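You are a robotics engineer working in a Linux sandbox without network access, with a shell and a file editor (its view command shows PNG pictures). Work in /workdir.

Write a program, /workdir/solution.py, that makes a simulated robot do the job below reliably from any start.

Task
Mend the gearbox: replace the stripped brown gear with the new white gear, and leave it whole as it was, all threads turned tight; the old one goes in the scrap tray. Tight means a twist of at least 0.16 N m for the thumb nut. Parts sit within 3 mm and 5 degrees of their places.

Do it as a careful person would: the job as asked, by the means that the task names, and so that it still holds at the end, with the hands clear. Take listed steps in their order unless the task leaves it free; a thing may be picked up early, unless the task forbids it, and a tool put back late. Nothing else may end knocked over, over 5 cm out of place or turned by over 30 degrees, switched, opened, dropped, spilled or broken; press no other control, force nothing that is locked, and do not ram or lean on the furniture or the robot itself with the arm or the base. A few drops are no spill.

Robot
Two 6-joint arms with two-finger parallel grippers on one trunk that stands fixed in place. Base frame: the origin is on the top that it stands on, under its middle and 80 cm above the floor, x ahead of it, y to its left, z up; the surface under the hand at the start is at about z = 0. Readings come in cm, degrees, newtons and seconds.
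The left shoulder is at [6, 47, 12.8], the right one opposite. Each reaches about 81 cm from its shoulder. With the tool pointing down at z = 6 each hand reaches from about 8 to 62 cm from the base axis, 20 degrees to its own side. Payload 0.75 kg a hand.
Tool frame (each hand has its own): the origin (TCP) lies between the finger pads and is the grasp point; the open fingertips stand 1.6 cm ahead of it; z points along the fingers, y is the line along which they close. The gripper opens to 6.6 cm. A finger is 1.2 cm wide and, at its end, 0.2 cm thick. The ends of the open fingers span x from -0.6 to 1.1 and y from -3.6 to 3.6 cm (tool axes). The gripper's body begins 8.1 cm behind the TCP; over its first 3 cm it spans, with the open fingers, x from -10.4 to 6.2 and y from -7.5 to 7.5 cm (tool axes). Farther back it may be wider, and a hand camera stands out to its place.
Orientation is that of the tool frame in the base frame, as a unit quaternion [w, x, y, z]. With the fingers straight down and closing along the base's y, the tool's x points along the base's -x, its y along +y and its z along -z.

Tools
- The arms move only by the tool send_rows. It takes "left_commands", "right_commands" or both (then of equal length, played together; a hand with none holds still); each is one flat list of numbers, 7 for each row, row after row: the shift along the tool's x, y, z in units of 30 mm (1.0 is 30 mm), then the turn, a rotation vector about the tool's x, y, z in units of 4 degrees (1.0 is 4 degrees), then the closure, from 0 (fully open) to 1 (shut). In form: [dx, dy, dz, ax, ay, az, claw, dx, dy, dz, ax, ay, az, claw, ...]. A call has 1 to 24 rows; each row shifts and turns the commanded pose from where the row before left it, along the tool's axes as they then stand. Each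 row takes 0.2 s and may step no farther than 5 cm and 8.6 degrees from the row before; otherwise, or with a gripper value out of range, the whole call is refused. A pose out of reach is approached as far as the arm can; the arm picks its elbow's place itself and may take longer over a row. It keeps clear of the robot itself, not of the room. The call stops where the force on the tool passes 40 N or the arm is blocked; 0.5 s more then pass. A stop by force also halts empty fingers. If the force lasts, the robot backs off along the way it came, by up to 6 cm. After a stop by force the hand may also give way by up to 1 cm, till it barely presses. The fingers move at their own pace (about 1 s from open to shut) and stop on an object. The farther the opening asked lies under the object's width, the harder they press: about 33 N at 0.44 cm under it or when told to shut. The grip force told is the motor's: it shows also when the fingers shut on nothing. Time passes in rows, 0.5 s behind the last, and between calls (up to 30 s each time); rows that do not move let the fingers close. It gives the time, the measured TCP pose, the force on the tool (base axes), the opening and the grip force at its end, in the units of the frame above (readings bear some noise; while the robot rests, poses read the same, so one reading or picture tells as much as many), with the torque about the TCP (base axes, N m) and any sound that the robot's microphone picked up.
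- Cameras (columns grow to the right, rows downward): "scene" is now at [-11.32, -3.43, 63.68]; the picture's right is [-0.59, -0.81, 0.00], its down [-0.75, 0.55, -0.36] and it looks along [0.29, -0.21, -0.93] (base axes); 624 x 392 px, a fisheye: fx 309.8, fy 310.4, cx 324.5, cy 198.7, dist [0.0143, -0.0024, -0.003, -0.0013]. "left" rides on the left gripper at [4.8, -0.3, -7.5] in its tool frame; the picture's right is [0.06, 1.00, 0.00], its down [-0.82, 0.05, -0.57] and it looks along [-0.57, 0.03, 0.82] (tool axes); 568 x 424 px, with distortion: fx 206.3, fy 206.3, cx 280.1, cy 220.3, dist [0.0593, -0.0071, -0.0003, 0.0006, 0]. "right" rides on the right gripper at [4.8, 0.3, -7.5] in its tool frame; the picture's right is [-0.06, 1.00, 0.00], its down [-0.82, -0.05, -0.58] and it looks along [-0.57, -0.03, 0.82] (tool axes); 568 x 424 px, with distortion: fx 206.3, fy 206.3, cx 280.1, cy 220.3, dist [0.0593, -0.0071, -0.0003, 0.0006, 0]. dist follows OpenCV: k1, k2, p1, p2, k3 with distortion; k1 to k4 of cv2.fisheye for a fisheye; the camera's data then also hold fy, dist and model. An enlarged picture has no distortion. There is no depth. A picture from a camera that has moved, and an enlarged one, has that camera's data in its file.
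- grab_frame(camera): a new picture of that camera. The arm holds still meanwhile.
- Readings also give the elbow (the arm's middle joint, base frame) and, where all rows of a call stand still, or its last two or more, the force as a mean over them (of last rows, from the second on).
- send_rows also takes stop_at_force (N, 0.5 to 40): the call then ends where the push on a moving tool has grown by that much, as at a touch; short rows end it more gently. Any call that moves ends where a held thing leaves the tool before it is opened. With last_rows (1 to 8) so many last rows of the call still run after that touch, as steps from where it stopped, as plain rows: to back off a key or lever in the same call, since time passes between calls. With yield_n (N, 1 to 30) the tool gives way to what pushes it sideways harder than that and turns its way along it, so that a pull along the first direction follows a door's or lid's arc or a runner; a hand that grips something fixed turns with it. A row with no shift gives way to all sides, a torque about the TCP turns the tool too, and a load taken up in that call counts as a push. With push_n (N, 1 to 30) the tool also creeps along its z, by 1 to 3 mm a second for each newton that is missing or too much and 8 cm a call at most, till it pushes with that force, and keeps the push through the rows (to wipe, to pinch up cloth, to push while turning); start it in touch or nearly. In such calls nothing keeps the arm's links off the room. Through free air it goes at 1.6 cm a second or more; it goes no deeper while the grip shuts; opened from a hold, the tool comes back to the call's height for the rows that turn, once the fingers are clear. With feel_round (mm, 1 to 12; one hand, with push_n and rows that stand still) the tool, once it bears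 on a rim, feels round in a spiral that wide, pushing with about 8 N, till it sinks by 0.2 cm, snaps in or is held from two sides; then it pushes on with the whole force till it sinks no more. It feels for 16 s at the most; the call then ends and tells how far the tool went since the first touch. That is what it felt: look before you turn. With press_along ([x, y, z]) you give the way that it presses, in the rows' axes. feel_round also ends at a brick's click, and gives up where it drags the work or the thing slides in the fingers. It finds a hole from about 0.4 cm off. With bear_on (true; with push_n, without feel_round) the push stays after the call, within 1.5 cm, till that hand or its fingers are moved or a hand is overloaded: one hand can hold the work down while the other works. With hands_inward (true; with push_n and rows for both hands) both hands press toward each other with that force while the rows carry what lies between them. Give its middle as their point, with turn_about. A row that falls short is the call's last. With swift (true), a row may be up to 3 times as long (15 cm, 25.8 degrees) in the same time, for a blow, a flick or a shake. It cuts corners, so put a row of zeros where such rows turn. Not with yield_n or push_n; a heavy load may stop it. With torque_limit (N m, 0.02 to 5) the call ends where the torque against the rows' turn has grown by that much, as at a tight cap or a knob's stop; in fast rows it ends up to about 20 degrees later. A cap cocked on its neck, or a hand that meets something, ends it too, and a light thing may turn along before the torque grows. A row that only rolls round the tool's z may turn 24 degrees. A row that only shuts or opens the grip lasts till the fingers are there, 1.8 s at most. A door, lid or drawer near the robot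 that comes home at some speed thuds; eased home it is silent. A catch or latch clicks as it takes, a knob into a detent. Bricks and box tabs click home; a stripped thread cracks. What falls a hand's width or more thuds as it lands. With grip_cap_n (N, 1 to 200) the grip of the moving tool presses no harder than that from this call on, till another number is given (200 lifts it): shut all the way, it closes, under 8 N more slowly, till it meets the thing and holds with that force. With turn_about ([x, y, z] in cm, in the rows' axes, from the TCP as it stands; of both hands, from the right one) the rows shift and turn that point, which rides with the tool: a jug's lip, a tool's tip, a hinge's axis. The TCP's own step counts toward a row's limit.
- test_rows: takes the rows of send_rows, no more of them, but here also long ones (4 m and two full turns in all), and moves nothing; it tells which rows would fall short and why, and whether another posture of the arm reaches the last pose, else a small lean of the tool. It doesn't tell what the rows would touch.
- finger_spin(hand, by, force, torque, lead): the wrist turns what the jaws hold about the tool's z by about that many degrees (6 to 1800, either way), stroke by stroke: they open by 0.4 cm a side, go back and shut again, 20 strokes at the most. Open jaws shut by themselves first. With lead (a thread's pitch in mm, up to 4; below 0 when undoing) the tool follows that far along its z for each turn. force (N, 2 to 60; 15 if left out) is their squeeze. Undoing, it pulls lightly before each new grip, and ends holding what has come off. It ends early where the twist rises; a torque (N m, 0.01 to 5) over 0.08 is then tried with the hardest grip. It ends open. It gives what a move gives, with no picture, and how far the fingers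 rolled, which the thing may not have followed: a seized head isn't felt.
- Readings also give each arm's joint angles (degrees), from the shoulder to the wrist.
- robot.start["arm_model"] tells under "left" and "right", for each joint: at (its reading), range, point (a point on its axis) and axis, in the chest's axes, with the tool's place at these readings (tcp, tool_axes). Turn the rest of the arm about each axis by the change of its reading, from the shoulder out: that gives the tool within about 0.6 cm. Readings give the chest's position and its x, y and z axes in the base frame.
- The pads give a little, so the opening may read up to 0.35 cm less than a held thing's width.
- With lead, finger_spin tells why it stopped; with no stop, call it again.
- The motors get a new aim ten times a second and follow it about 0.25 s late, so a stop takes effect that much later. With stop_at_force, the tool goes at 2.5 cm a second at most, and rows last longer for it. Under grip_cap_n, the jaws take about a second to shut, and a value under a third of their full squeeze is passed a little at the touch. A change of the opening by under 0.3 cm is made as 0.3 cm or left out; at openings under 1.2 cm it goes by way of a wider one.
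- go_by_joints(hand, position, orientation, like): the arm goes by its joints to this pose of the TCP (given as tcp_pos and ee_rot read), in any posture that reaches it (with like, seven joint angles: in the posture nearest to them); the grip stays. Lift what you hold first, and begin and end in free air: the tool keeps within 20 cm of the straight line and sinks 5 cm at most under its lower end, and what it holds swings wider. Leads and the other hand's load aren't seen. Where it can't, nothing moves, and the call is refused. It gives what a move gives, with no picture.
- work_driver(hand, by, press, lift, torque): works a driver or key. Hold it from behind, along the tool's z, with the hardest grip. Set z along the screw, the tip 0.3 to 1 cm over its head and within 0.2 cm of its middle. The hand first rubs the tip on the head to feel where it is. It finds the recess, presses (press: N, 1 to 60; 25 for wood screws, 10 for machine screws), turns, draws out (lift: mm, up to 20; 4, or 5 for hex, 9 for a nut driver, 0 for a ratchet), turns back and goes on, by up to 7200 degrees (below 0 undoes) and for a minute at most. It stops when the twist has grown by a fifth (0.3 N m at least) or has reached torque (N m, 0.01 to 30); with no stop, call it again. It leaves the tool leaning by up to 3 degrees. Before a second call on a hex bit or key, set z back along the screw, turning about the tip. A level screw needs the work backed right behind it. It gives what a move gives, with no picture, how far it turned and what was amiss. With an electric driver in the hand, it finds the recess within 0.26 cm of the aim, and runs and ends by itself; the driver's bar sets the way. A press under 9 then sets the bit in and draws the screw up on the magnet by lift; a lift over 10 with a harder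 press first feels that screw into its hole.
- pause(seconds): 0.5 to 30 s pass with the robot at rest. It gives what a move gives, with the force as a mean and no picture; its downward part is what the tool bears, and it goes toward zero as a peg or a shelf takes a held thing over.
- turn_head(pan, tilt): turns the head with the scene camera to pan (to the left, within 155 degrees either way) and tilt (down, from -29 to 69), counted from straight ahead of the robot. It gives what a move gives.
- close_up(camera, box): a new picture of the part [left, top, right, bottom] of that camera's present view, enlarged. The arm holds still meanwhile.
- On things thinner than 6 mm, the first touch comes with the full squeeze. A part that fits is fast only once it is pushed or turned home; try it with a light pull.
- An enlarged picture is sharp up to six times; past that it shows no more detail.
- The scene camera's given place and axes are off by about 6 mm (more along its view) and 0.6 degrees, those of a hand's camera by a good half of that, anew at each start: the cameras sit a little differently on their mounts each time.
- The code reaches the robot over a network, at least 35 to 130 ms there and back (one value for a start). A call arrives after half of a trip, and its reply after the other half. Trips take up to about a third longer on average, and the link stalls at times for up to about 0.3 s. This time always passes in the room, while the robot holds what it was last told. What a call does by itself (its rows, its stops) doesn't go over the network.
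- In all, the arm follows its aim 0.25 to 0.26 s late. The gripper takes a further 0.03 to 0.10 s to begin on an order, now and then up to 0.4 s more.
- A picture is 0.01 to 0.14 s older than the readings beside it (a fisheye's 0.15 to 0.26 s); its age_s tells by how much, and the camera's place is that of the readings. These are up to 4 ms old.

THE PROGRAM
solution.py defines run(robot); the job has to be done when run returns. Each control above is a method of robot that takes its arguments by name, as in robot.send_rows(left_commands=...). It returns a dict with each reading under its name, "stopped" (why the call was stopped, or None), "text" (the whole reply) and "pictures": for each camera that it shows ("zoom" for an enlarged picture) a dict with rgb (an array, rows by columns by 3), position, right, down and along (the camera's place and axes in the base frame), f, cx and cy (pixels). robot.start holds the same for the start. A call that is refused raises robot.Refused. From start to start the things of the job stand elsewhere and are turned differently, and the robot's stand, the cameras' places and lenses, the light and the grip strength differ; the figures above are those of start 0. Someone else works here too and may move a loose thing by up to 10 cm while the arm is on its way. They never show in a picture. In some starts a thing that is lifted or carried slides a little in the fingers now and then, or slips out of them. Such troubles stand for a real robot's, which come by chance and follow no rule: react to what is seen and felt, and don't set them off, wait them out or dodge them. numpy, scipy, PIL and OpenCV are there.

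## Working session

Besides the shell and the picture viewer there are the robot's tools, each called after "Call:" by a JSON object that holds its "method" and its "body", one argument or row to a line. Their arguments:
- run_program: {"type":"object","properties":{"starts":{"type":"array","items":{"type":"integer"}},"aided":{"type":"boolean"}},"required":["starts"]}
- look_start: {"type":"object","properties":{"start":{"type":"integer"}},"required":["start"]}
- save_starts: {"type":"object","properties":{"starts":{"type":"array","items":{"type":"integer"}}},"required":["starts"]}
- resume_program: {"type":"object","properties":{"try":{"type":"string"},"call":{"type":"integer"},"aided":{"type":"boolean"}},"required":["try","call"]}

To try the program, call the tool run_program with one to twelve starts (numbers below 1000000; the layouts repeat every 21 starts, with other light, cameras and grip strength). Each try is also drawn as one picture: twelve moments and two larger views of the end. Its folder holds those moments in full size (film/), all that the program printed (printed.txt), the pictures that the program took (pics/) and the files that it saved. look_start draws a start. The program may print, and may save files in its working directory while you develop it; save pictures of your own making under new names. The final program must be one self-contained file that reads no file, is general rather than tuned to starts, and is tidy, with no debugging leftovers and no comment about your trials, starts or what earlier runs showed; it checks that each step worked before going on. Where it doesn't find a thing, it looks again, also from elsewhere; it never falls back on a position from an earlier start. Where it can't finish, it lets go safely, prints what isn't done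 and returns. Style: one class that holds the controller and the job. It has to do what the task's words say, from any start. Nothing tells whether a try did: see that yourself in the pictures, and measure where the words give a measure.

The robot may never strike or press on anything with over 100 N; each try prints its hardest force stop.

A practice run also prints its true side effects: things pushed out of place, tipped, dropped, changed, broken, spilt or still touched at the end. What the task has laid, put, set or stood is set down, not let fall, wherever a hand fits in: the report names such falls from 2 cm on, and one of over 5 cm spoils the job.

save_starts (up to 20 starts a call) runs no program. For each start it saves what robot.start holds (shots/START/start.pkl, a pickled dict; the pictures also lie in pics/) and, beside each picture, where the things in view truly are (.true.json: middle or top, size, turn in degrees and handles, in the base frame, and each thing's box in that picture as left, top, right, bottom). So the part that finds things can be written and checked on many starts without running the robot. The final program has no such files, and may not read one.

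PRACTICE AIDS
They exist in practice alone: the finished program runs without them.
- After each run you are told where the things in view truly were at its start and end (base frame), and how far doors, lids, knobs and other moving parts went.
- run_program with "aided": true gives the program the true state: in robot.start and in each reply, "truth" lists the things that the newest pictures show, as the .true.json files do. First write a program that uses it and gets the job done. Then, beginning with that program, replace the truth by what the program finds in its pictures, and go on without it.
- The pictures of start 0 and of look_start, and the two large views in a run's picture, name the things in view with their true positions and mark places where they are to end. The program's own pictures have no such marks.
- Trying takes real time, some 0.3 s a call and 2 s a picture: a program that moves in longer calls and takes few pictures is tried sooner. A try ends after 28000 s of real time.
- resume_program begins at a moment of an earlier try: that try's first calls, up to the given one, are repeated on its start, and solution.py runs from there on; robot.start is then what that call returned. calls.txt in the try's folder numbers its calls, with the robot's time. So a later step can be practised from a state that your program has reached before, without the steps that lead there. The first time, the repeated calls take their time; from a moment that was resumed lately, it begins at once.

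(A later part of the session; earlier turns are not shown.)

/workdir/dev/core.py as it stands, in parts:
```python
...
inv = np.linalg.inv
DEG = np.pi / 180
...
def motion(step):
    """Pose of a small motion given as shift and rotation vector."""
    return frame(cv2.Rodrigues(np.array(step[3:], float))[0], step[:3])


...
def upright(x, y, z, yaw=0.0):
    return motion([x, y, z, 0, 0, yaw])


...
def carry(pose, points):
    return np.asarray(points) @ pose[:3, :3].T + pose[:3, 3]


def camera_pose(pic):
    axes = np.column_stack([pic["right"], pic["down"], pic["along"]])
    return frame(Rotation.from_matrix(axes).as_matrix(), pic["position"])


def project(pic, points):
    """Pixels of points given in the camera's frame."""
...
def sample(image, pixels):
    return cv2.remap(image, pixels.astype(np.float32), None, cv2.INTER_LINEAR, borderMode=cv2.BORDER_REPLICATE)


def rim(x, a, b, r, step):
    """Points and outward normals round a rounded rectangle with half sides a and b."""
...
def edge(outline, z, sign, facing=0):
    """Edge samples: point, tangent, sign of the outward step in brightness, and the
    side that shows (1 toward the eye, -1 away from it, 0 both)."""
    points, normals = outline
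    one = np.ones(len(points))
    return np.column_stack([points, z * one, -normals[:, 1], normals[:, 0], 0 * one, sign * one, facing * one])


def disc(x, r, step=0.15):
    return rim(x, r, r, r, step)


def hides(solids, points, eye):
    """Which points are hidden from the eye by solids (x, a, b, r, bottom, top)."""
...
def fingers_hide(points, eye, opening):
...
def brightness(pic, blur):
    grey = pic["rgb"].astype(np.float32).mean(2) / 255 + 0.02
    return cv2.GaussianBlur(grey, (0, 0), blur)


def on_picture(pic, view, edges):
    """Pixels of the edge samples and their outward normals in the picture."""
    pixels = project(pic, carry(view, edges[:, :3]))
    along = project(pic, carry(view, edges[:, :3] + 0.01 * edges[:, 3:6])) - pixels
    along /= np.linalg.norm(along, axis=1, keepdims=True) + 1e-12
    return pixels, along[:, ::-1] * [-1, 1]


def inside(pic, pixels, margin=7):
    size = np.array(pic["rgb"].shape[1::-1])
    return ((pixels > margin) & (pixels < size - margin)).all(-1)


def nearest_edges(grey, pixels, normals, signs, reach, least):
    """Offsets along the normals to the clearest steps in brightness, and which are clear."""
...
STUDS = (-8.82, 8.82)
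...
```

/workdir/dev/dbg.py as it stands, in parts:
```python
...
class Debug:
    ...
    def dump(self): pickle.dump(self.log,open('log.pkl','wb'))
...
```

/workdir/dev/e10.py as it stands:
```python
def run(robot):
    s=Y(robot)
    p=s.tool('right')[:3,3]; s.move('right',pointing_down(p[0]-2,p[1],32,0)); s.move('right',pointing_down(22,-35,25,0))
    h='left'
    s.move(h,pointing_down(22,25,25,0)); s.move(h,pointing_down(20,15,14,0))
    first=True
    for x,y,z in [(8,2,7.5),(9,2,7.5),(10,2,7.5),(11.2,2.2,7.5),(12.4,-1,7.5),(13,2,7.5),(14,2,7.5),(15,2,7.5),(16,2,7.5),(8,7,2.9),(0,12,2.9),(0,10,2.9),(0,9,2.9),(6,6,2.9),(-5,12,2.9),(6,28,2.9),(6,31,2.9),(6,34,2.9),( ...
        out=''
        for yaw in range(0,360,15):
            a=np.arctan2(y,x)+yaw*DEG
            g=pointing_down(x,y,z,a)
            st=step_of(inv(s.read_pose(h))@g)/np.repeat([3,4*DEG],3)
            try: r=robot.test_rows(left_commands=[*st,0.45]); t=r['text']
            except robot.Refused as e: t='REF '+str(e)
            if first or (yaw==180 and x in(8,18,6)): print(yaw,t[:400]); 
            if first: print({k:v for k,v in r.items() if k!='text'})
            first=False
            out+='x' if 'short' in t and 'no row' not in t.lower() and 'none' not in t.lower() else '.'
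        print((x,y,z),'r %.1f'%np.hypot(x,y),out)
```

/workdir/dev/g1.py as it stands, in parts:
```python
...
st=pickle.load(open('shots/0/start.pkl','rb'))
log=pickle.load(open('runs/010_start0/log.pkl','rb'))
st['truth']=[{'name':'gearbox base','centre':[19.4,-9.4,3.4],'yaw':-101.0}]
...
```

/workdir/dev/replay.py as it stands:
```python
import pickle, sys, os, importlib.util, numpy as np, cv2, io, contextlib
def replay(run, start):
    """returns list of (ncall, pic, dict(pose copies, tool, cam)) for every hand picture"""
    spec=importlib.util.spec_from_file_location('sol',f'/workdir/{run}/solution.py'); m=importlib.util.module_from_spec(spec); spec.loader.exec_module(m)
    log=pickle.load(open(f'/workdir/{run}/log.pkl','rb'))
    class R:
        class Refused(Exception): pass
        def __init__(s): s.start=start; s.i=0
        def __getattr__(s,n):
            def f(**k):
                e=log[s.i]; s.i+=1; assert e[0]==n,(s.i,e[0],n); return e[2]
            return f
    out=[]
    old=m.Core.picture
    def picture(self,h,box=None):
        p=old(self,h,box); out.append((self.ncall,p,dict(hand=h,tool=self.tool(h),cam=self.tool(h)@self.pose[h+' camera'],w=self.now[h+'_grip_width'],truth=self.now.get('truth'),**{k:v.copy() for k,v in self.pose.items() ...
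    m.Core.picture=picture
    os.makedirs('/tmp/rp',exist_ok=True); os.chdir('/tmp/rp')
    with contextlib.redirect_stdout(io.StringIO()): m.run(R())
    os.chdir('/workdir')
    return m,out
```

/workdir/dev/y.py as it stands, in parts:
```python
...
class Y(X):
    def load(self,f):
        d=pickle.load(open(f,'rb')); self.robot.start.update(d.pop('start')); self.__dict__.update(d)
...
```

Call:
{"method": "run_program", "body": {
  "starts": [7],
  "aided": true
}}

```text
start 7: the program ran to its end; ended at 35 s after 604 calls; force stops 0; side effects: none; picture: runs/012_start7/film.png
truly, at the start (base frame, cm): gearbox base middle [11.4, 11.0, 3.4], turned -91.0 degrees; white gear middle [1.5, 14.5, 1.2], turned 29.0 degrees; black output wheel middle [11.3, 7.2, 3.5], turned -91.0 degrees; bearing bar middle [11.4, 11.0, 5.3], turned -91.0 degrees; thumb nut middle [11.5, 19.8, 6.4], turned -91.0 degrees; thumb nut middle [11.2, 2.2, 6.4], turned -91.0 degrees; stripped brown gear middle [11.4, 12.6, 3.5], turned -84.0 degrees; scrap tray top [13.4, -20.2, 0.4], turned -105.0 degrees; usb stick middle [34.5, 9.5, 0.4], turned -87.0 degrees; usb stick middle [40.0, 10.0, 0.4], turned -96.0 degrees; bench scale tare button middle [33.9, -15.5, 1.9], slid to -0.0 (shut 0.0, open 0.2); bench scale middle [42.5, -10.0, 0.9], turned -90.0 degrees; usb stick middle [45.5, 10.0, 0.4], turned -82.0 degrees; usb stick middle [34.0, 20.0, 0.4], turned -94.0 degrees; usb stick middle [39.5, 19.5, 0.4], turned -85.0 degrees; usb stick middle [45.0, 20.0, 0.4], turned -102.0 degrees
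truly, at the end (base frame, cm): gearbox base middle [11.4, 11.0, 3.4], turned -91.0 degrees; white gear middle [1.5, 14.5, 1.2], turned 29.0 degrees; black output wheel middle [11.3, 7.2, 3.5], turned -91.0 degrees; bearing bar middle [11.4, 11.0, 5.3], turned -91.0 degrees; thumb nut middle [11.5, 19.8, 6.4], turned -91.0 degrees; thumb nut middle [11.2, 2.2, 6.4], turned -91.0 degrees; stripped brown gear middle [11.4, 12.6, 3.5], turned -84.0 degrees; scrap tray top [13.4, -20.2, 0.4], turned -105.0 degrees; usb stick middle [34.0, 20.0, 0.4], turned -94.0 degrees; usb stick middle [34.5, 9.5, 0.4], turned -87.0 degrees; spray bottle trigger middle [38.7, -49.1, 22.5], turned to -0.0 degrees (shut 0.0, open 20.0); usb stick middle [39.5, 19.5, 0.4], turned -85.0 degrees; usb stick middle [40.0, 10.0, 0.4], turned -96.0 degrees; dowel pin middle [36.4, 33.9, 2.9], turned -90.0 degrees; sponge middle [26.0, -52.0, 1.6]; usb stick middle [45.0, 20.0, 0.4], turned -102.0 degrees
truly, parts that move: bench scale tare button slides from 0 (shut) to 2 (open) mm: -0 at the start, -0 to -0 on the way, -0 at the end; spray bottle trigger turns from 0 (shut) to 20 (open) degrees: -0 at the start, -0 to -0 on the way, -0 at the end
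osture reaches the last pose from here; it does with the tool turned by [11.0, 10.0, 0.0] degrees about the base axes)
(8, 7, 2.9) r 10.6 ....xxxxxxxxx...........
(0, 12, 2.9) r 12.0 xxxxxx..xxxxx...........
(0, 10, 2.9) r 10.0 xxxxxxxxxxxxxx..xxxxx...
(0, 9, 2.9) r 9.0 xxxxxxxxxxxxxx.xxxxxxx..
180 left hand would fall short: row 1 (row 1: the arm would meet the robot's body; short by 1.8 cm and 12.0 degrees; no clear posture reaches the last pose from here; it does with the tool turned by [-11.0, 11.0, 0.0] degrees about the base axes)
(6, 6, 2.9) r 8.5 ...xxxxxxxxxxx.xxxxxxx..
(-5, 12, 2.9) r 13.0 xxxxxxxxxxxxx.........xx
180 every row is in reach
(6, 28, 2.9) r 28.6 .xxxxxx.................
180 every row is in reach
(6, 31, 2.9) r 31.6 .xxxxxxxxxx......xxxxxx.
180 left hand would fall short: row 1 (row 1: the arm would meet the robot's body; short by 0.9 cm and 3.0 degrees; no clear posture reaches the last pose from here; it does with the tool turned by [12.0, 9.0, 0.0] degrees about the base axes)
(6, 34, 2.9) r 34.5 xxxxxxxxxxxxx.xxxxxxxxxx
(15, 33, 2.9) r 36.2 ....xxxxx..x.......xx.xx
180 left hand would fall short: row 1 (row 1: joint 6 at its end (1 is at the shoulder); short by 8.0 cm and 63.0 degrees; another posture of the arm reaches the last pose)
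(18, -5, 7.5) r 18.7 ........xxxxxx..........
180 left hand would fall short: row 1 (row 1: joint 6 at its end (1 is at the shoulder); short by 8.3 cm and 58.0 degrees; another posture of the arm reaches the last pose)
(18, -7, 7.5) r 19.3 .........xxxxx..........
180 left hand would fall short: row 1 (row 1: joint 6 at its end (1 is at the shoulder); short by 8.5 cm and 53.0 degrees; another posture of the arm reaches the last pose)
(18, -9, 7.5) r 20.1 .........xxxxx..........
180 left hand would fall short: row 1 (row 1: joint 6 at its end (1 is at the shoulder); short by 8.0 cm and 58.0 degrees; another posture of the arm reaches the last pose)
(18, -7, 12) r 19.3 .........xxxxx..........
180 left hand would fall short: row 1 (row 1: joint 6 at its end (1 is at the shoulder); short by 8.3 cm and 53.0 degrees; no clear posture reaches the last pose from here; it does with the tool turned by [-14.0, -5.0, 0.0] degrees about the base axes)
(18, -9, 12) r 20.1 .........xxxxx..xxx..x..
180 left hand would fall short: row 1 (row 1: joint 6 at its end (1 is at the shoulder); short by 8.0 cm and 58.0 degrees; another posture of the arm reaches the last pose)
(18, -7, 16) r 19.3 .........xxxxx..........
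```

```bash
cd /workdir; head -c 2500 runs/012_start7/printed.txt; sed -i "s/out+='x' if 'short' in t.*/out+='x' if 'no clear' in t else 'o' if 'another posture' in t else '.' if 'every row' in t else '?'/; s/if first or (yaw==180 and x in(8,18,6)): print(yaw,t\[:400\]); /pass/; s/if first: print.*/pass/" dev/e10.py; cat dev/core.py dev/dbg.py dev/x.py dev/y.py dev/e10.py > solution.py
```

```text
0 every row is in reach
{'stopped': None, 'every row is in reach': '', 'truth': [{'name': 'gearbox base', 'centre': [11.4, 11.0, 3.4], 'size': [21.0, 8.0, 6.8], 'yaw': -91.0, 'tilt': 0, 'foot_top_z': [0.0, 6.9]}, {'name': 'white gear', 'centre': [1.5, 14.5, 1.2], 'size': [5.2, 5.2, 2.4], 'yaw': 29.0, 'tilt': 0, 'foot_top_z': [0.0, 2.4]}, {'name': 'black output wheel', 'centre': [11.3, 7.2, 3.5], 'size': [6.4, 6.3, 2.4], 'yaw': -91.0, 'tilt': 0, 'foot_top_z': [2.3, 4.7]}, {'name': 'bearing bar', 'centre': [11.4, 11.0, 5.3], 'size': [20.0, 2.2, 0.8], 'yaw': -91.0, 'tilt': 0, 'foot_top_z': [4.9, 5.7]}, {'name': 'thumb nut', 'centre': [11.5, 19.8, 6.4], 'size': [2.4, 2.4, 1.4], 'yaw': -91.0, 'tilt': 0, 'foot_top_z': [5.7, 7.1]}, {'name': 'thumb nut', 'centre': [11.2, 2.2, 6.4], 'size': [2.4, 2.4, 1.4], 'yaw': -91.0, 'tilt': 0, 'foot_top_z': [5.7, 7.1]}, {'name': 'stripped brown gear', 'centre': [11.4, 12.6, 3.5], 'size': [5.2, 5.2, 2.4], 'yaw': -84.0, 'tilt': 0, 'foot_top_z': [2.3, 4.7]}, {'name': 'scrap tray', 'top': [13.4, -20.2, 0.4], 'size': [11.4, 8.4], 'yaw': -105.0}, {'name': 'usb stick', 'centre': [34.0, 20.0, 0.4], 'size': [5.7, 2.0, 0.9], 'yaw': -94.0, 'tilt': 0, 'foot_top_z': [0.0, 0.9]}, {'name': 'usb stick', 'centre': [34.5, 9.5, 0.4], 'size': [5.7, 2.0, 0.9], 'yaw': -87.0, 'tilt': 0, 'foot_top_z': [0.0, 0.9]}, {'name': 'spray bottle trigger', 'centre': [38.7, -49.1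, 22.5], 'handles': [[38.5, -48.4, 22.0]], 'moves': 'turns', 'axis': [-0.94, -0.34, 0.0], 'pivot': [38.9, -49.5, 24.8], 'now': -0.0, 'shut_open': [0.0, 20.0]}, {'name': 'usb stick', 'centre': [39.5, 19.5, 0.4], 'size': [5.7, 2.0, 0.9], 'yaw': -85.0, 'tilt': 0, 'foot_top_z': [0.0, 0.9]}, {'name': 'usb stick', 'centre': [40.0, 10.0, 0.4], 'size': [5.7, 2.0, 0.9], 'yaw': -96.0, 'tilt': 0, 'foot_top_z': [0.0, 0.9]}, {'name': 'dowel pin', 'centre': [36.4, 33.9, 2.9], 'size': [1.0, 1.0, 5.0], 'yaw': -90.0, 'tilt': 0, 'foot_top_z': [0.4, 5.4]}, {'name': 'usb stick', 'centre': [45.0, 20.0, 0.4], 'size': [5.7, 2.0, 0.9], 'yaw': -102.0, 'tilt': 0, 'foot_top_z': [0.0, 0.9]}, {'name': 'sponge', 'centre': [26.0, -52.0, 1.6], 'corners': [[30.9, -49.8, 0.3], [22.1, -48.3, 0.3], [21.1, -54.2, 1.7], [29.9, -55.7, 2.9]], 'top_z': 3.2}], 'pictures': {}}
180 left hand would fall short: row 1 (row 1: the arm would meet the robot's body; short by 1.5 cm and 13.0 degrees; no clear posture reaches the last pose from here; it does with the tool turned by [-13.0, 8.0, 0.0] degrees about the base axes)
(8, 2, 7.5
```

Call:
{"method": "run_program", "body": {
  "starts": [7],
  "aided": true
}}

```text
start 7: the program ran to its end; ended at 35 s after 604 calls; force stops 0; side effects: none; picture: runs/013_start7/film.png
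truly, at the start (base frame, cm): gearbox base middle [11.4, 11.0, 3.4], turned -91.0 degrees; white gear middle [1.5, 14.5, 1.2], turned 29.0 degrees; black output wheel middle [11.3, 7.2, 3.5], turned -91.0 degrees; bearing bar middle [11.4, 11.0, 5.3], turned -91.0 degrees; thumb nut middle [11.5, 19.8, 6.4], turned -91.0 degrees; thumb nut middle [11.2, 2.2, 6.4], turned -91.0 degrees; stripped brown gear middle [11.4, 12.6, 3.5], turned -84.0 degrees; scrap tray top [13.4, -20.2, 0.4], turned -105.0 degrees; usb stick middle [34.5, 9.5, 0.4], turned -87.0 degrees; usb stick middle [40.0, 10.0, 0.4], turned -96.0 degrees; bench scale tare button middle [33.9, -15.5, 1.9], slid to -0.0 (shut 0.0, open 0.2); bench scale middle [42.5, -10.0, 0.9], turned -90.0 degrees; usb stick middle [45.5, 10.0, 0.4], turned -82.0 degrees; usb stick middle [34.0, 20.0, 0.4], turned -94.0 degrees; usb stick middle [39.5, 19.5, 0.4], turned -85.0 degrees; usb stick middle [45.0, 20.0, 0.4], turned -102.0 degrees
truly, at the end (base frame, cm): gearbox base middle [11.4, 11.0, 3.4], turned -91.0 degrees; white gear middle [1.5, 14.5, 1.2], turned 29.0 degrees; black output wheel middle [11.3, 7.2, 3.5], turned -91.0 degrees; bearing bar middle [11.4, 11.0, 5.3], turned -91.0 degrees; thumb nut middle [11.5, 19.8, 6.4], turned -91.0 degrees; thumb nut middle [11.2, 2.2, 6.4], turned -91.0 degrees; stripped brown gear middle [11.4, 12.6, 3.5], turned -84.0 degrees; scrap tray top [13.4, -20.2, 0.4], turned -105.0 degrees; usb stick middle [34.0, 20.0, 0.4], turned -94.0 degrees; usb stick middle [34.5, 9.5, 0.4], turned -87.0 degrees; spray bottle trigger middle [38.7, -49.1, 22.5], turned to -0.0 degrees (shut 0.0, open 20.0); usb stick middle [39.5, 19.5, 0.4], turned -85.0 degrees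; usb stick middle [40.0, 10.0, 0.4], turned -96.0 degrees; dowel pin middle [36.4, 33.9, 2.9], turned -90.0 degrees; sponge middle [26.0, -52.0, 1.6]; usb stick middle [45.0, 20.0, 0.4], turned -102.0 degrees
truly, parts that move: bench scale tare button slides from 0 (shut) to 2 (open) mm: -0 at the start, -0 to -0 on the way, -0 at the end; spray bottle trigger turns from 0 (shut) to 20 (open) degrees: -0 at the start, -0 to -0 on the way, -0 at the end
(8, 2, 7.5) r 8.2 ......oooooxx...........
(9, 2, 7.5) r 9.2 ......oooooxx...........
(10, 2, 7.5) r 10.2 ......oooooo............
(11.2, 2.2, 7.5) r 11.4 ......oooooo............
(12.4, -1, 7.5) r 12.4 .......xooooo...........
(13, 2, 7.5) r 13.2 ......xooooo............
(14, 2, 7.5) r 14.1 ......xooooo............
(15, 2, 7.5) r 15.1 .......ooooo............
(16, 2, 7.5) r 16.1 .......ooooo............
(8, 7, 2.9) r 10.6 ....oooooooxx...........
(0, 12, 2.9) r 12.0 oooooo..ooxxx...........
(0, 10, 2.9) r 10.0 oooxxxxxxoxxx...xxxxx...
(0, 9, 2.9) r 9.0 oooxxxxxxxxxxx.xxxxxxx..
(6, 6, 2.9) r 8.5 ...xxxxxxxxxx..xxxxxxx..
(-5, 12, 2.9) r 13.0 ooooooooooxxx.........oo
(6, 28, 2.9) r 28.6 .oooooo.................
(6, 31, 2.9) r 31.6 .ooooxxxxx.......xxxxxx.
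(6, 34, 2.9) r 34.5 xxxxxxxxxxxxx.xxxxxxxxxx
(15, 33, 2.9) r 36.2 ....oooxx..x.......xx.xx
(18, -5, 7.5) r 18.7 ........xooooo..........
(18, -7, 7.5) r 19.3 .........ooooo..........
(18, -9, 7.5) r 20.1 .........ooooo..........
(18, -7, 12) r 19.3 .........ooooo..........
(18, -9, 12) r 20.1 ......xx.xxxxxxxxxxx.x..
(18, -7, 16) r 19.3 .........ooooo..........
```

```bash
cd /workdir; cat > dev/g3.py <<'EOF'
import sys; sys.path.insert(0,'dev')
from replay import *
log=pickle.load(open('runs/010_start0/log.pkl','rb'))
st={}
for e in log: st.update(e[2])
m,out=replay('runs/011_start0',st)
pickle.dump(out,open('/tmp/out11.pkl','wb'))
print([(o[0],o[1]['rgb'].shape[0],o[2]['tool'][2,3].round(1)) for o in out])
EOF
python3 dev/g3.py
cat > dev/g4.py <<'EOF'
import sys; sys.path.insert(0,'dev')
from core import *; import pickle
np.set_printoptions(precision=3,suppress=True)
out={o[0]:o for f in('/tmp/out10.pkl','/tmp/out11.pkl') for o in pickle.load(open(f,'rb'))}
def plan(n,pose,z,half=3.4,px=600):
    _,pic,d=out[n]; view=inv(d['cam'])@(pose if pose is not None else d['box'])
    g=np.linspace(-half,half,px); X,Y=np.meshgrid(g,-g)
    return np.ascontiguousarray(sample(pic['rgb'],project(pic,carry(view,np.stack([X,Y,0*X+z],-1))))[...,::-1])
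def grid(im,half,step):
    px=im.shape[0]
    for v in np.arange(-int(half/step),int(half/step)+1)*step:
        u=int(round((v/half+1)/2*(px-1))); im[u,::3]=(0,200,0); im[::3,u]=(0,200,0)
    return im
a=grid(plan(271,upright(27.5,2.5,0,15*DEG),1.0,3,800),3,.5)
b=grid(plan(222,upright(0,-21,0,0),2.6,8,800),8,1)
# pins
row=[]
for n,x,z in((184,-1.6,5.4),(187,-1.6,5.4),(190,-1.6,5.4),(228,-1.6,5.4),(187,-5.43,5.4),(190,-5.43,5.4),(183,3.82,5.4),(186,3.82,5.4)):
    row.append(grid(plan(n,out[n][2]['box']@upright(x,0,0),z,.5,200),.5,.1))
row2=[]
for n,x,z in((145,-8.82,6.85),(149,8.82,6.85),(144,-8.82,6.85),(148,8.82,6.85),(186,-8.82,6.85),(186,8.82,6.85),(145,-8.82,5.7),(149,8.82,5.7)):
    row2.append(grid(plan(n,out[n][2]['box']@upright(x,0,0),z,.5,200),.5,.1))
cv2.imwrite('/tmp/m.png',np.vstack([np.hstack([a,b]),np.hstack(row),np.hstack(row2)]))
EOF
python3 dev/g4.py
```

```text
[(194, 424, np.float64(9.0)), (205, 424, np.float64(5.1)), (207, 424, np.float64(8.8)), (208, 421, np.float64(8.8)), (210, 424, np.float64(11.1)), (213, 424, np.float64(11.0)), (220, 424, np.float64(6.1)), (222, 424, np.float64(10.9)), (227, 424, np.float64(8.7)), (228, 421, np.float64(8.7)), (235, 424, np.float64(7.2)), (236, 421, np.float64(7.2)), (239, 424, np.float64(15.5)), (241, 424, np.float64(14.2)), (242, 421, np.float64(14.2)), (244, 424, np.float64(8.3)), (245, 421, np.float64(8.3)), (247, 424, np.float64(4.8)), (248, 421, np.float64(4.8)), (251, 421, np.float64(2.9)), (253, 421, np.float64(2.8)), (255, 421, np.float64(8.8)), (262, 424, np.float64(5.7)), (264, 424, np.float64(11.1)), (268, 424, np.float64(13.1)), (270, 424, np.float64(6.0)), (271, 421, np.float64(6.0))]
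```

View /tmp/m.png

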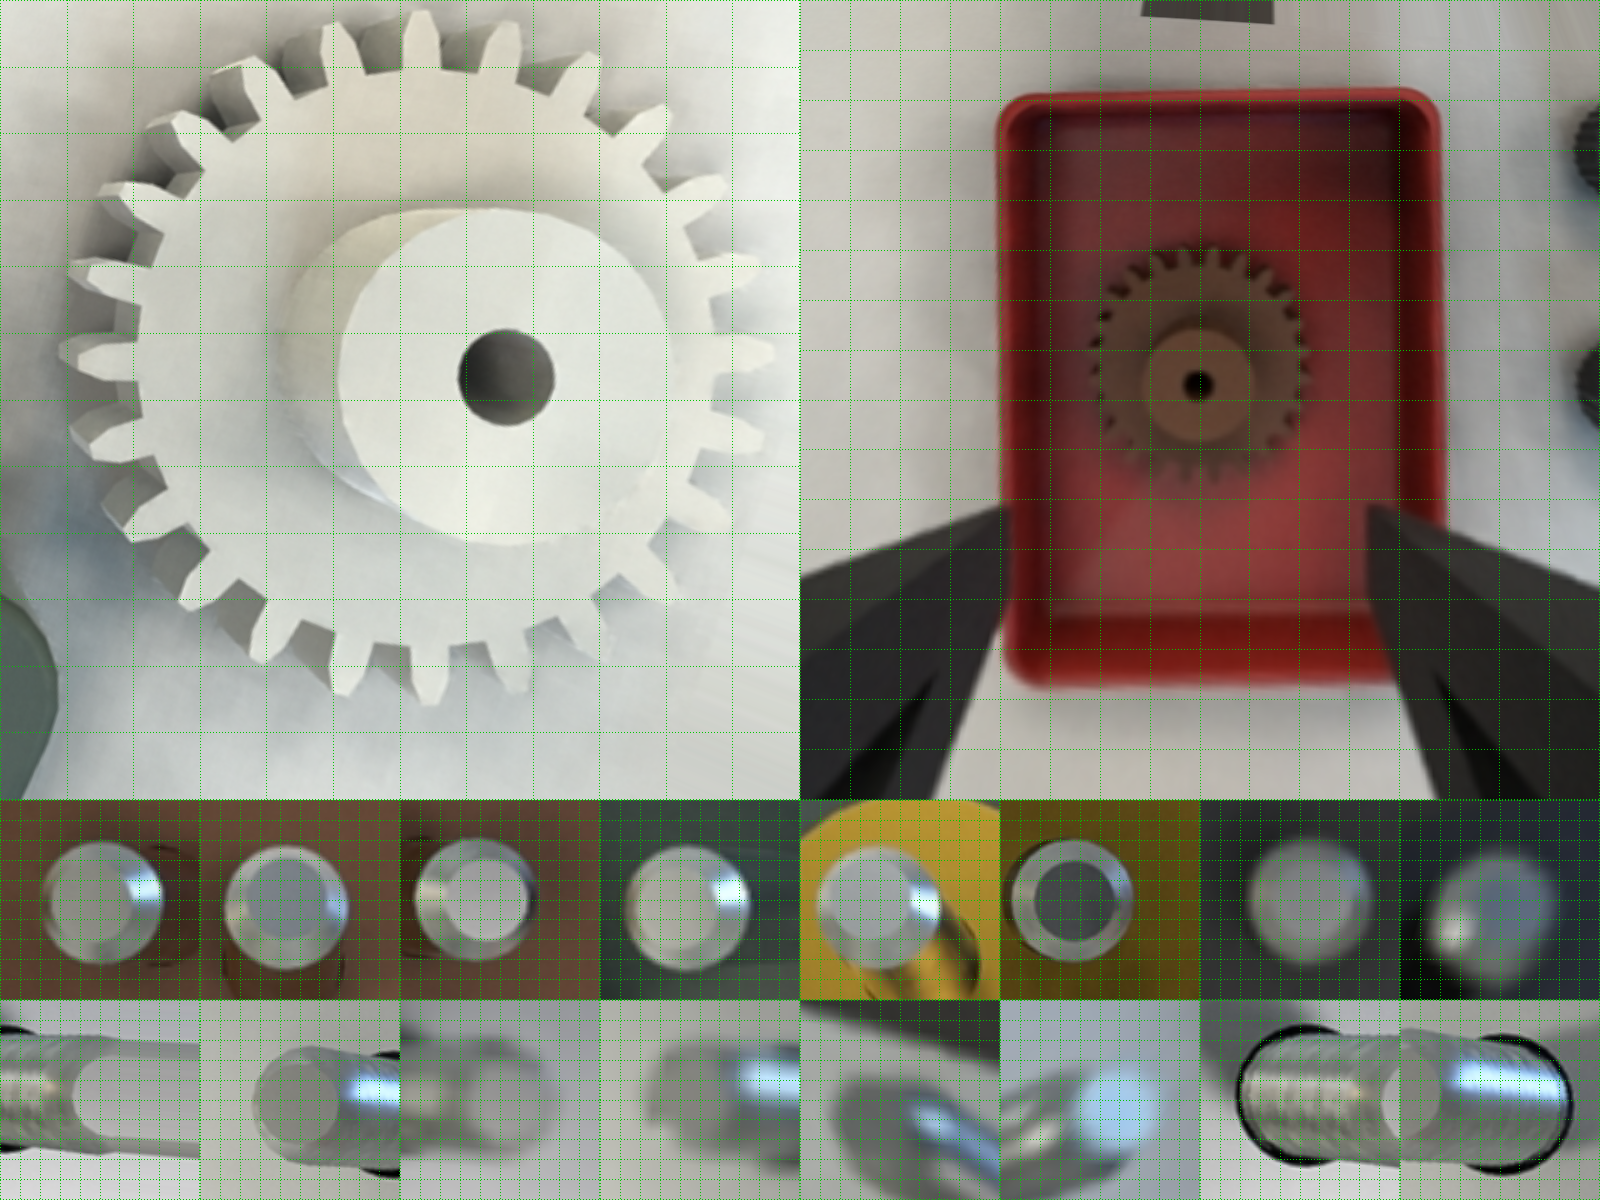

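```bash
cd /workdir; cat > dev/g5.py <<'EOF'
import sys; sys.path.insert(0,'dev')
from core import *; import pickle
from scipy.optimize import least_squares
np.set_printoptions(precision=3,suppress=True,linewidth=200)
out={o[0]:o for f in('/tmp/out10.pkl','/tmp/out11.pkl') for o in pickle.load(open(f,'rb'))}
def teeth(x,count,phase,tip):
    rows=[]
    for k in range(count):
        a=phase+2*np.pi*k/count; R=np.array([[np.cos(a),-np.sin(a)],[np.sin(a),np.cos(a)]])
        for s in(1,-1):
            rows.append([*(R@[tip-.32,s*.14]),*(R@[0,s])]); rows.append([*(R@[tip-.1,s*.098]),*(R@[.39,s*.92])])
        a+=np.pi/count; rows.append([(tip-.44)*np.cos(a),(tip-.44)*np.sin(a),np.cos(a),np.sin(a)])
    r=np.array(rows); return r[:,:2]+[x,0],r[:,2:]
names=['top z','top grow','bot grow','ring z','ring r','ax0','ax1','ax2','hole r','bar half','stud','stud hole r','disc z','nut r']
P0=np.array([1.96,0,0,5.35,.3,-5.43,-1.6,3.82,.325,1.1,8.82,.35,3.3,1.16])
def grown(o,g): return o[0]+g*o[1],o[1]
def model(p,kind):
    E=[edge(grown(rim(0,10.5,4,.82,.3),p[1]),p[0],1,-1),edge(grown(rim(0,10.5,4,.82,.3),p[2]),0,1,1)]
    def D(x,r,r0,step): o=disc(0,r0,step); return o[0]*r/r0+[x,0],o[1]
    S=[(-5.43,1.6,1.6,1.6,2.3,3.3),(3.82,3.2,3.2,3.2,2.3,3.3)]+[(x,.8,.8,.8,2,4.9) for x in STUDS]
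    if 'old' in kind: S+=[(-1.6,2.6,2.6,2.6,2.3,3.3)]
    if 'bar' in kind:
        b=edge(grown(rim(0,7,1.1,0,.3),p[9]-1.1),5.7,-1,-1); E+=[b[abs(b[:,4])<.5]]+[edge(D(x,p[8],.325,.1),5.7,1,-1) for x in p[5:8]]; S+=[(0,10,1.1,0,4.9,5.7)]
        for i,s in enumerate((-1,1)):
            if 'n%d'%i in kind: E+=[edge(D(s*p[10],.33,.33,.1),7.1,1,0)]; S+=[(s*8.82,1.2,1.2,1.2,5.7,7.09)]
            else: E+=[edge(D(s*p[10],p[11],.35,.1),5.7,1,1)]
    else:
        E+=[edge(D(x,p[4],.3,.1),p[3],-1,0) for x in p[5:8]]
        E+=[edge(teeth(p[5],14,0,1.6),p[12],-1,0)]; S=S[1:]+[(-5.43,1.,1.,1.,3.3,4.7)]
        if 'old' in kind: E+=[edge(teeth(p[6],24,7.5*DEG,2.6),p[12],-1,0)]; S+=[(-1.6,1.1,1.1,1.1,3.3,4.7)]; S=[s for s in S if s[1]!=2.6]
    return np.vstack(E),S
sets=[((9,),'bar old n0 n1'),((12,),'bar old n0 n1'),((19,),'bar old n0 n1'),((75,),'bar old n0'),((81,),'bar old n0'),((144,145),'bar old'),((148,149),'bar old'),((151,),'bar old'),((157,),'bar old'),((183,184),'old'),((186,187),'old'),((189,190),'old'),((194,),'old'),((227,228),''),((239,),'')]
views=[inv(out[ns[0]][2]['cam'])@out[ns[0]][2]['box'] for ns,_ in sets]
p=P0.copy(); steps=np.zeros((len(sets),6))
for it,reach in enumerate((8,5,3,2,2)):
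    obs=[]
    for j,(ns,kind) in enumerate(sets):
        E,S=model(p,kind); v=views[j]@motion(steps[j]); eye=inv(v)[:3,3]
        for n in ns:
            _,pic,d=out[n]; c0=out[ns[0]][1]; rel=inv(camera_pose(pic))@camera_pose(c0)
            ray=eye-E[:,:3]; facing=(ray[:,0]*E[:,4]-ray[:,1]*E[:,3])/abs(ray[:,2]); pts=carry(v,E[:,:3]); mount=d[d['hand']+' camera']
            ok=(E[:,7]*facing>=0)&(pts[:,2]>2)&inside(pic,project(pic,carry(rel,pts)))&~hides(S,E[:,:3],eye)&~fingers_hide(carry(mount,pts),mount[:3,3],d['w'])
            px,nm=on_picture(pic,rel@v,E[ok]); k=1 if 'dist' in pic else 2
            off,clear=nearest_edges(brightness(pic,.8 if k==1 else 1.1),px,nm,E[ok,6],reach*k,.03)
            obs.append((j,kind,pic,rel,np.flatnonzero(ok)[clear],nm[clear],((px*nm).sum(1)+off)[clear],k))
    def res(x):
        p=x[:len(P0)]; st=x[len(P0):].reshape(-1,6); M={k:model(p,k)[0] for k in set(k for _,k in sets)}
        r=[((project(pic,carry(rel@views[j]@motion(st[j]),M[kind][idx,:3]))*nm).sum(1)-goal)/k for j,kind,pic,rel,idx,nm,goal,k in obs]
        w=np.full(len(P0),3.); w[[5,6,7,10]]=100
        return np.concatenate(r+[(p-P0)*w,(st*[1,1,1,30,30,30]).ravel()])
    r=least_squares(res,np.r_[p,steps.ravel()],loss='cauchy',f_scale=reach/6,max_nfev=8)
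    p=r.x[:len(P0)]; steps=r.x[len(P0):].reshape(-1,6)
    print(reach,len(r.fun),np.median(abs(r.fun)).round(3),dict(zip(names,p.round(3).tolist())))
for (ns,k),s in zip(sets,steps): print(ns,k,s/np.repeat([1,DEG],3))
EOF
time python3 dev/g5.py
```

```text
8 5589 0.286 {'top z': 1.955, 'top grow': 0.004, 'bot grow': -0.032, 'ring z': 5.382, 'ring r': 0.292, 'ax0': -5.486, 'ax1': -1.63, 'ax2': 3.834, 'hole r': 0.331, 'bar half': 1.127, 'stud': 8.825, 'stud hole r': 0.357, 'disc z': 3.302, 'nut r': 1.16}
5 5420 0.237 {'top z': 1.956, 'top grow': 0.004, 'bot grow': -0.034, 'ring z': 5.381, 'ring r': 0.3, 'ax0': -5.487, 'ax1': -1.629, 'ax2': 3.834, 'hole r': 0.332, 'bar half': 1.127, 'stud': 8.824, 'stud hole r': 0.356, 'disc z': 3.303, 'nut r': 1.16}
3 5330 0.168 {'top z': 1.97, 'top grow': -0.003, 'bot grow': -0.047, 'ring z': 5.404, 'ring r': 0.304, 'ax0': -5.464, 'ax1': -1.621, 'ax2': 3.828, 'hole r': 0.338, 'bar half': 1.129, 'stud': 8.825, 'stud hole r': 0.351, 'disc z': 3.345, 'nut r': 1.16}
2 5276 0.152 {'top z': 1.982, 'top grow': -0.011, 'bot grow': -0.063, 'ring z': 5.412, 'ring r': 0.304, 'ax0': -5.448, 'ax1': -1.612, 'ax2': 3.829, 'hole r': 0.334, 'bar half': 1.126, 'stud': 8.816, 'stud hole r': 0.351, 'disc z': 3.374, 'nut r': 1.16}
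2 5282 0.14 {'top z': 1.982, 'top grow': -0.011, 'bot grow': -0.063, 'ring z': 5.412, 'ring r': 0.304, 'ax0': -5.448, 'ax1': -1.613, 'ax2': 3.828, 'hole r': 0.333, 'bar half': 1.126, 'stud': 8.818, 'stud hole r': 0.351, 'disc z': 3.373, 'nut r': 1.16}
(9,) bar old n0 n1 [-0.021  0.055 -0.008 -6.581 -6.092 -3.893]
(12,) bar old n0 n1 [-0.033 -0.031  0.026 -0.072  0.058  0.114]
(19,) bar old n0 n1 [ 0.077 -0.022  0.02  -0.123 -0.036 -0.065]
(75,) bar old n0 [ 0.136 -0.025  0.233  0.132 -1.078 -0.016]
(81,) bar old n0 [-0.046  0.016  0.03  -0.068  0.16   0.059]
(144, 145) bar old [-0.018  0.002 -0.008 -0.019  0.225  0.006]
(148, 149) bar old [-0.024  0.033  0.087 -0.076  0.16  -0.265]
(151,) bar old [ 0.089  0.005 -0.04   0.074  0.116  0.198]
(157,) bar old [-0.036 -0.005 -0.043 -0.09   0.186 -0.01 ]
(183, 184) old [ 0.042 -0.019 -0.015 -0.099 -0.001 -0.08 ]
(186, 187) old [-0.061 -0.1    0.027 -0.012 -0.003  0.091]
(189, 190) old [-0.136  0.007  0.034  0.084 -0.086  0.096]
(194,) old [0.022 0.048 0.034 0.061 0.044 0.038]
(227, 228)  [-0.002 -0.053  0.079 -0.161 -0.015 -0.093]
(239,)  [ 0.04  -0.067  0.009  2.005 -0.195  1.346]
real	0m33.899s
user	0m37.076s
sys	0m0.264s
```

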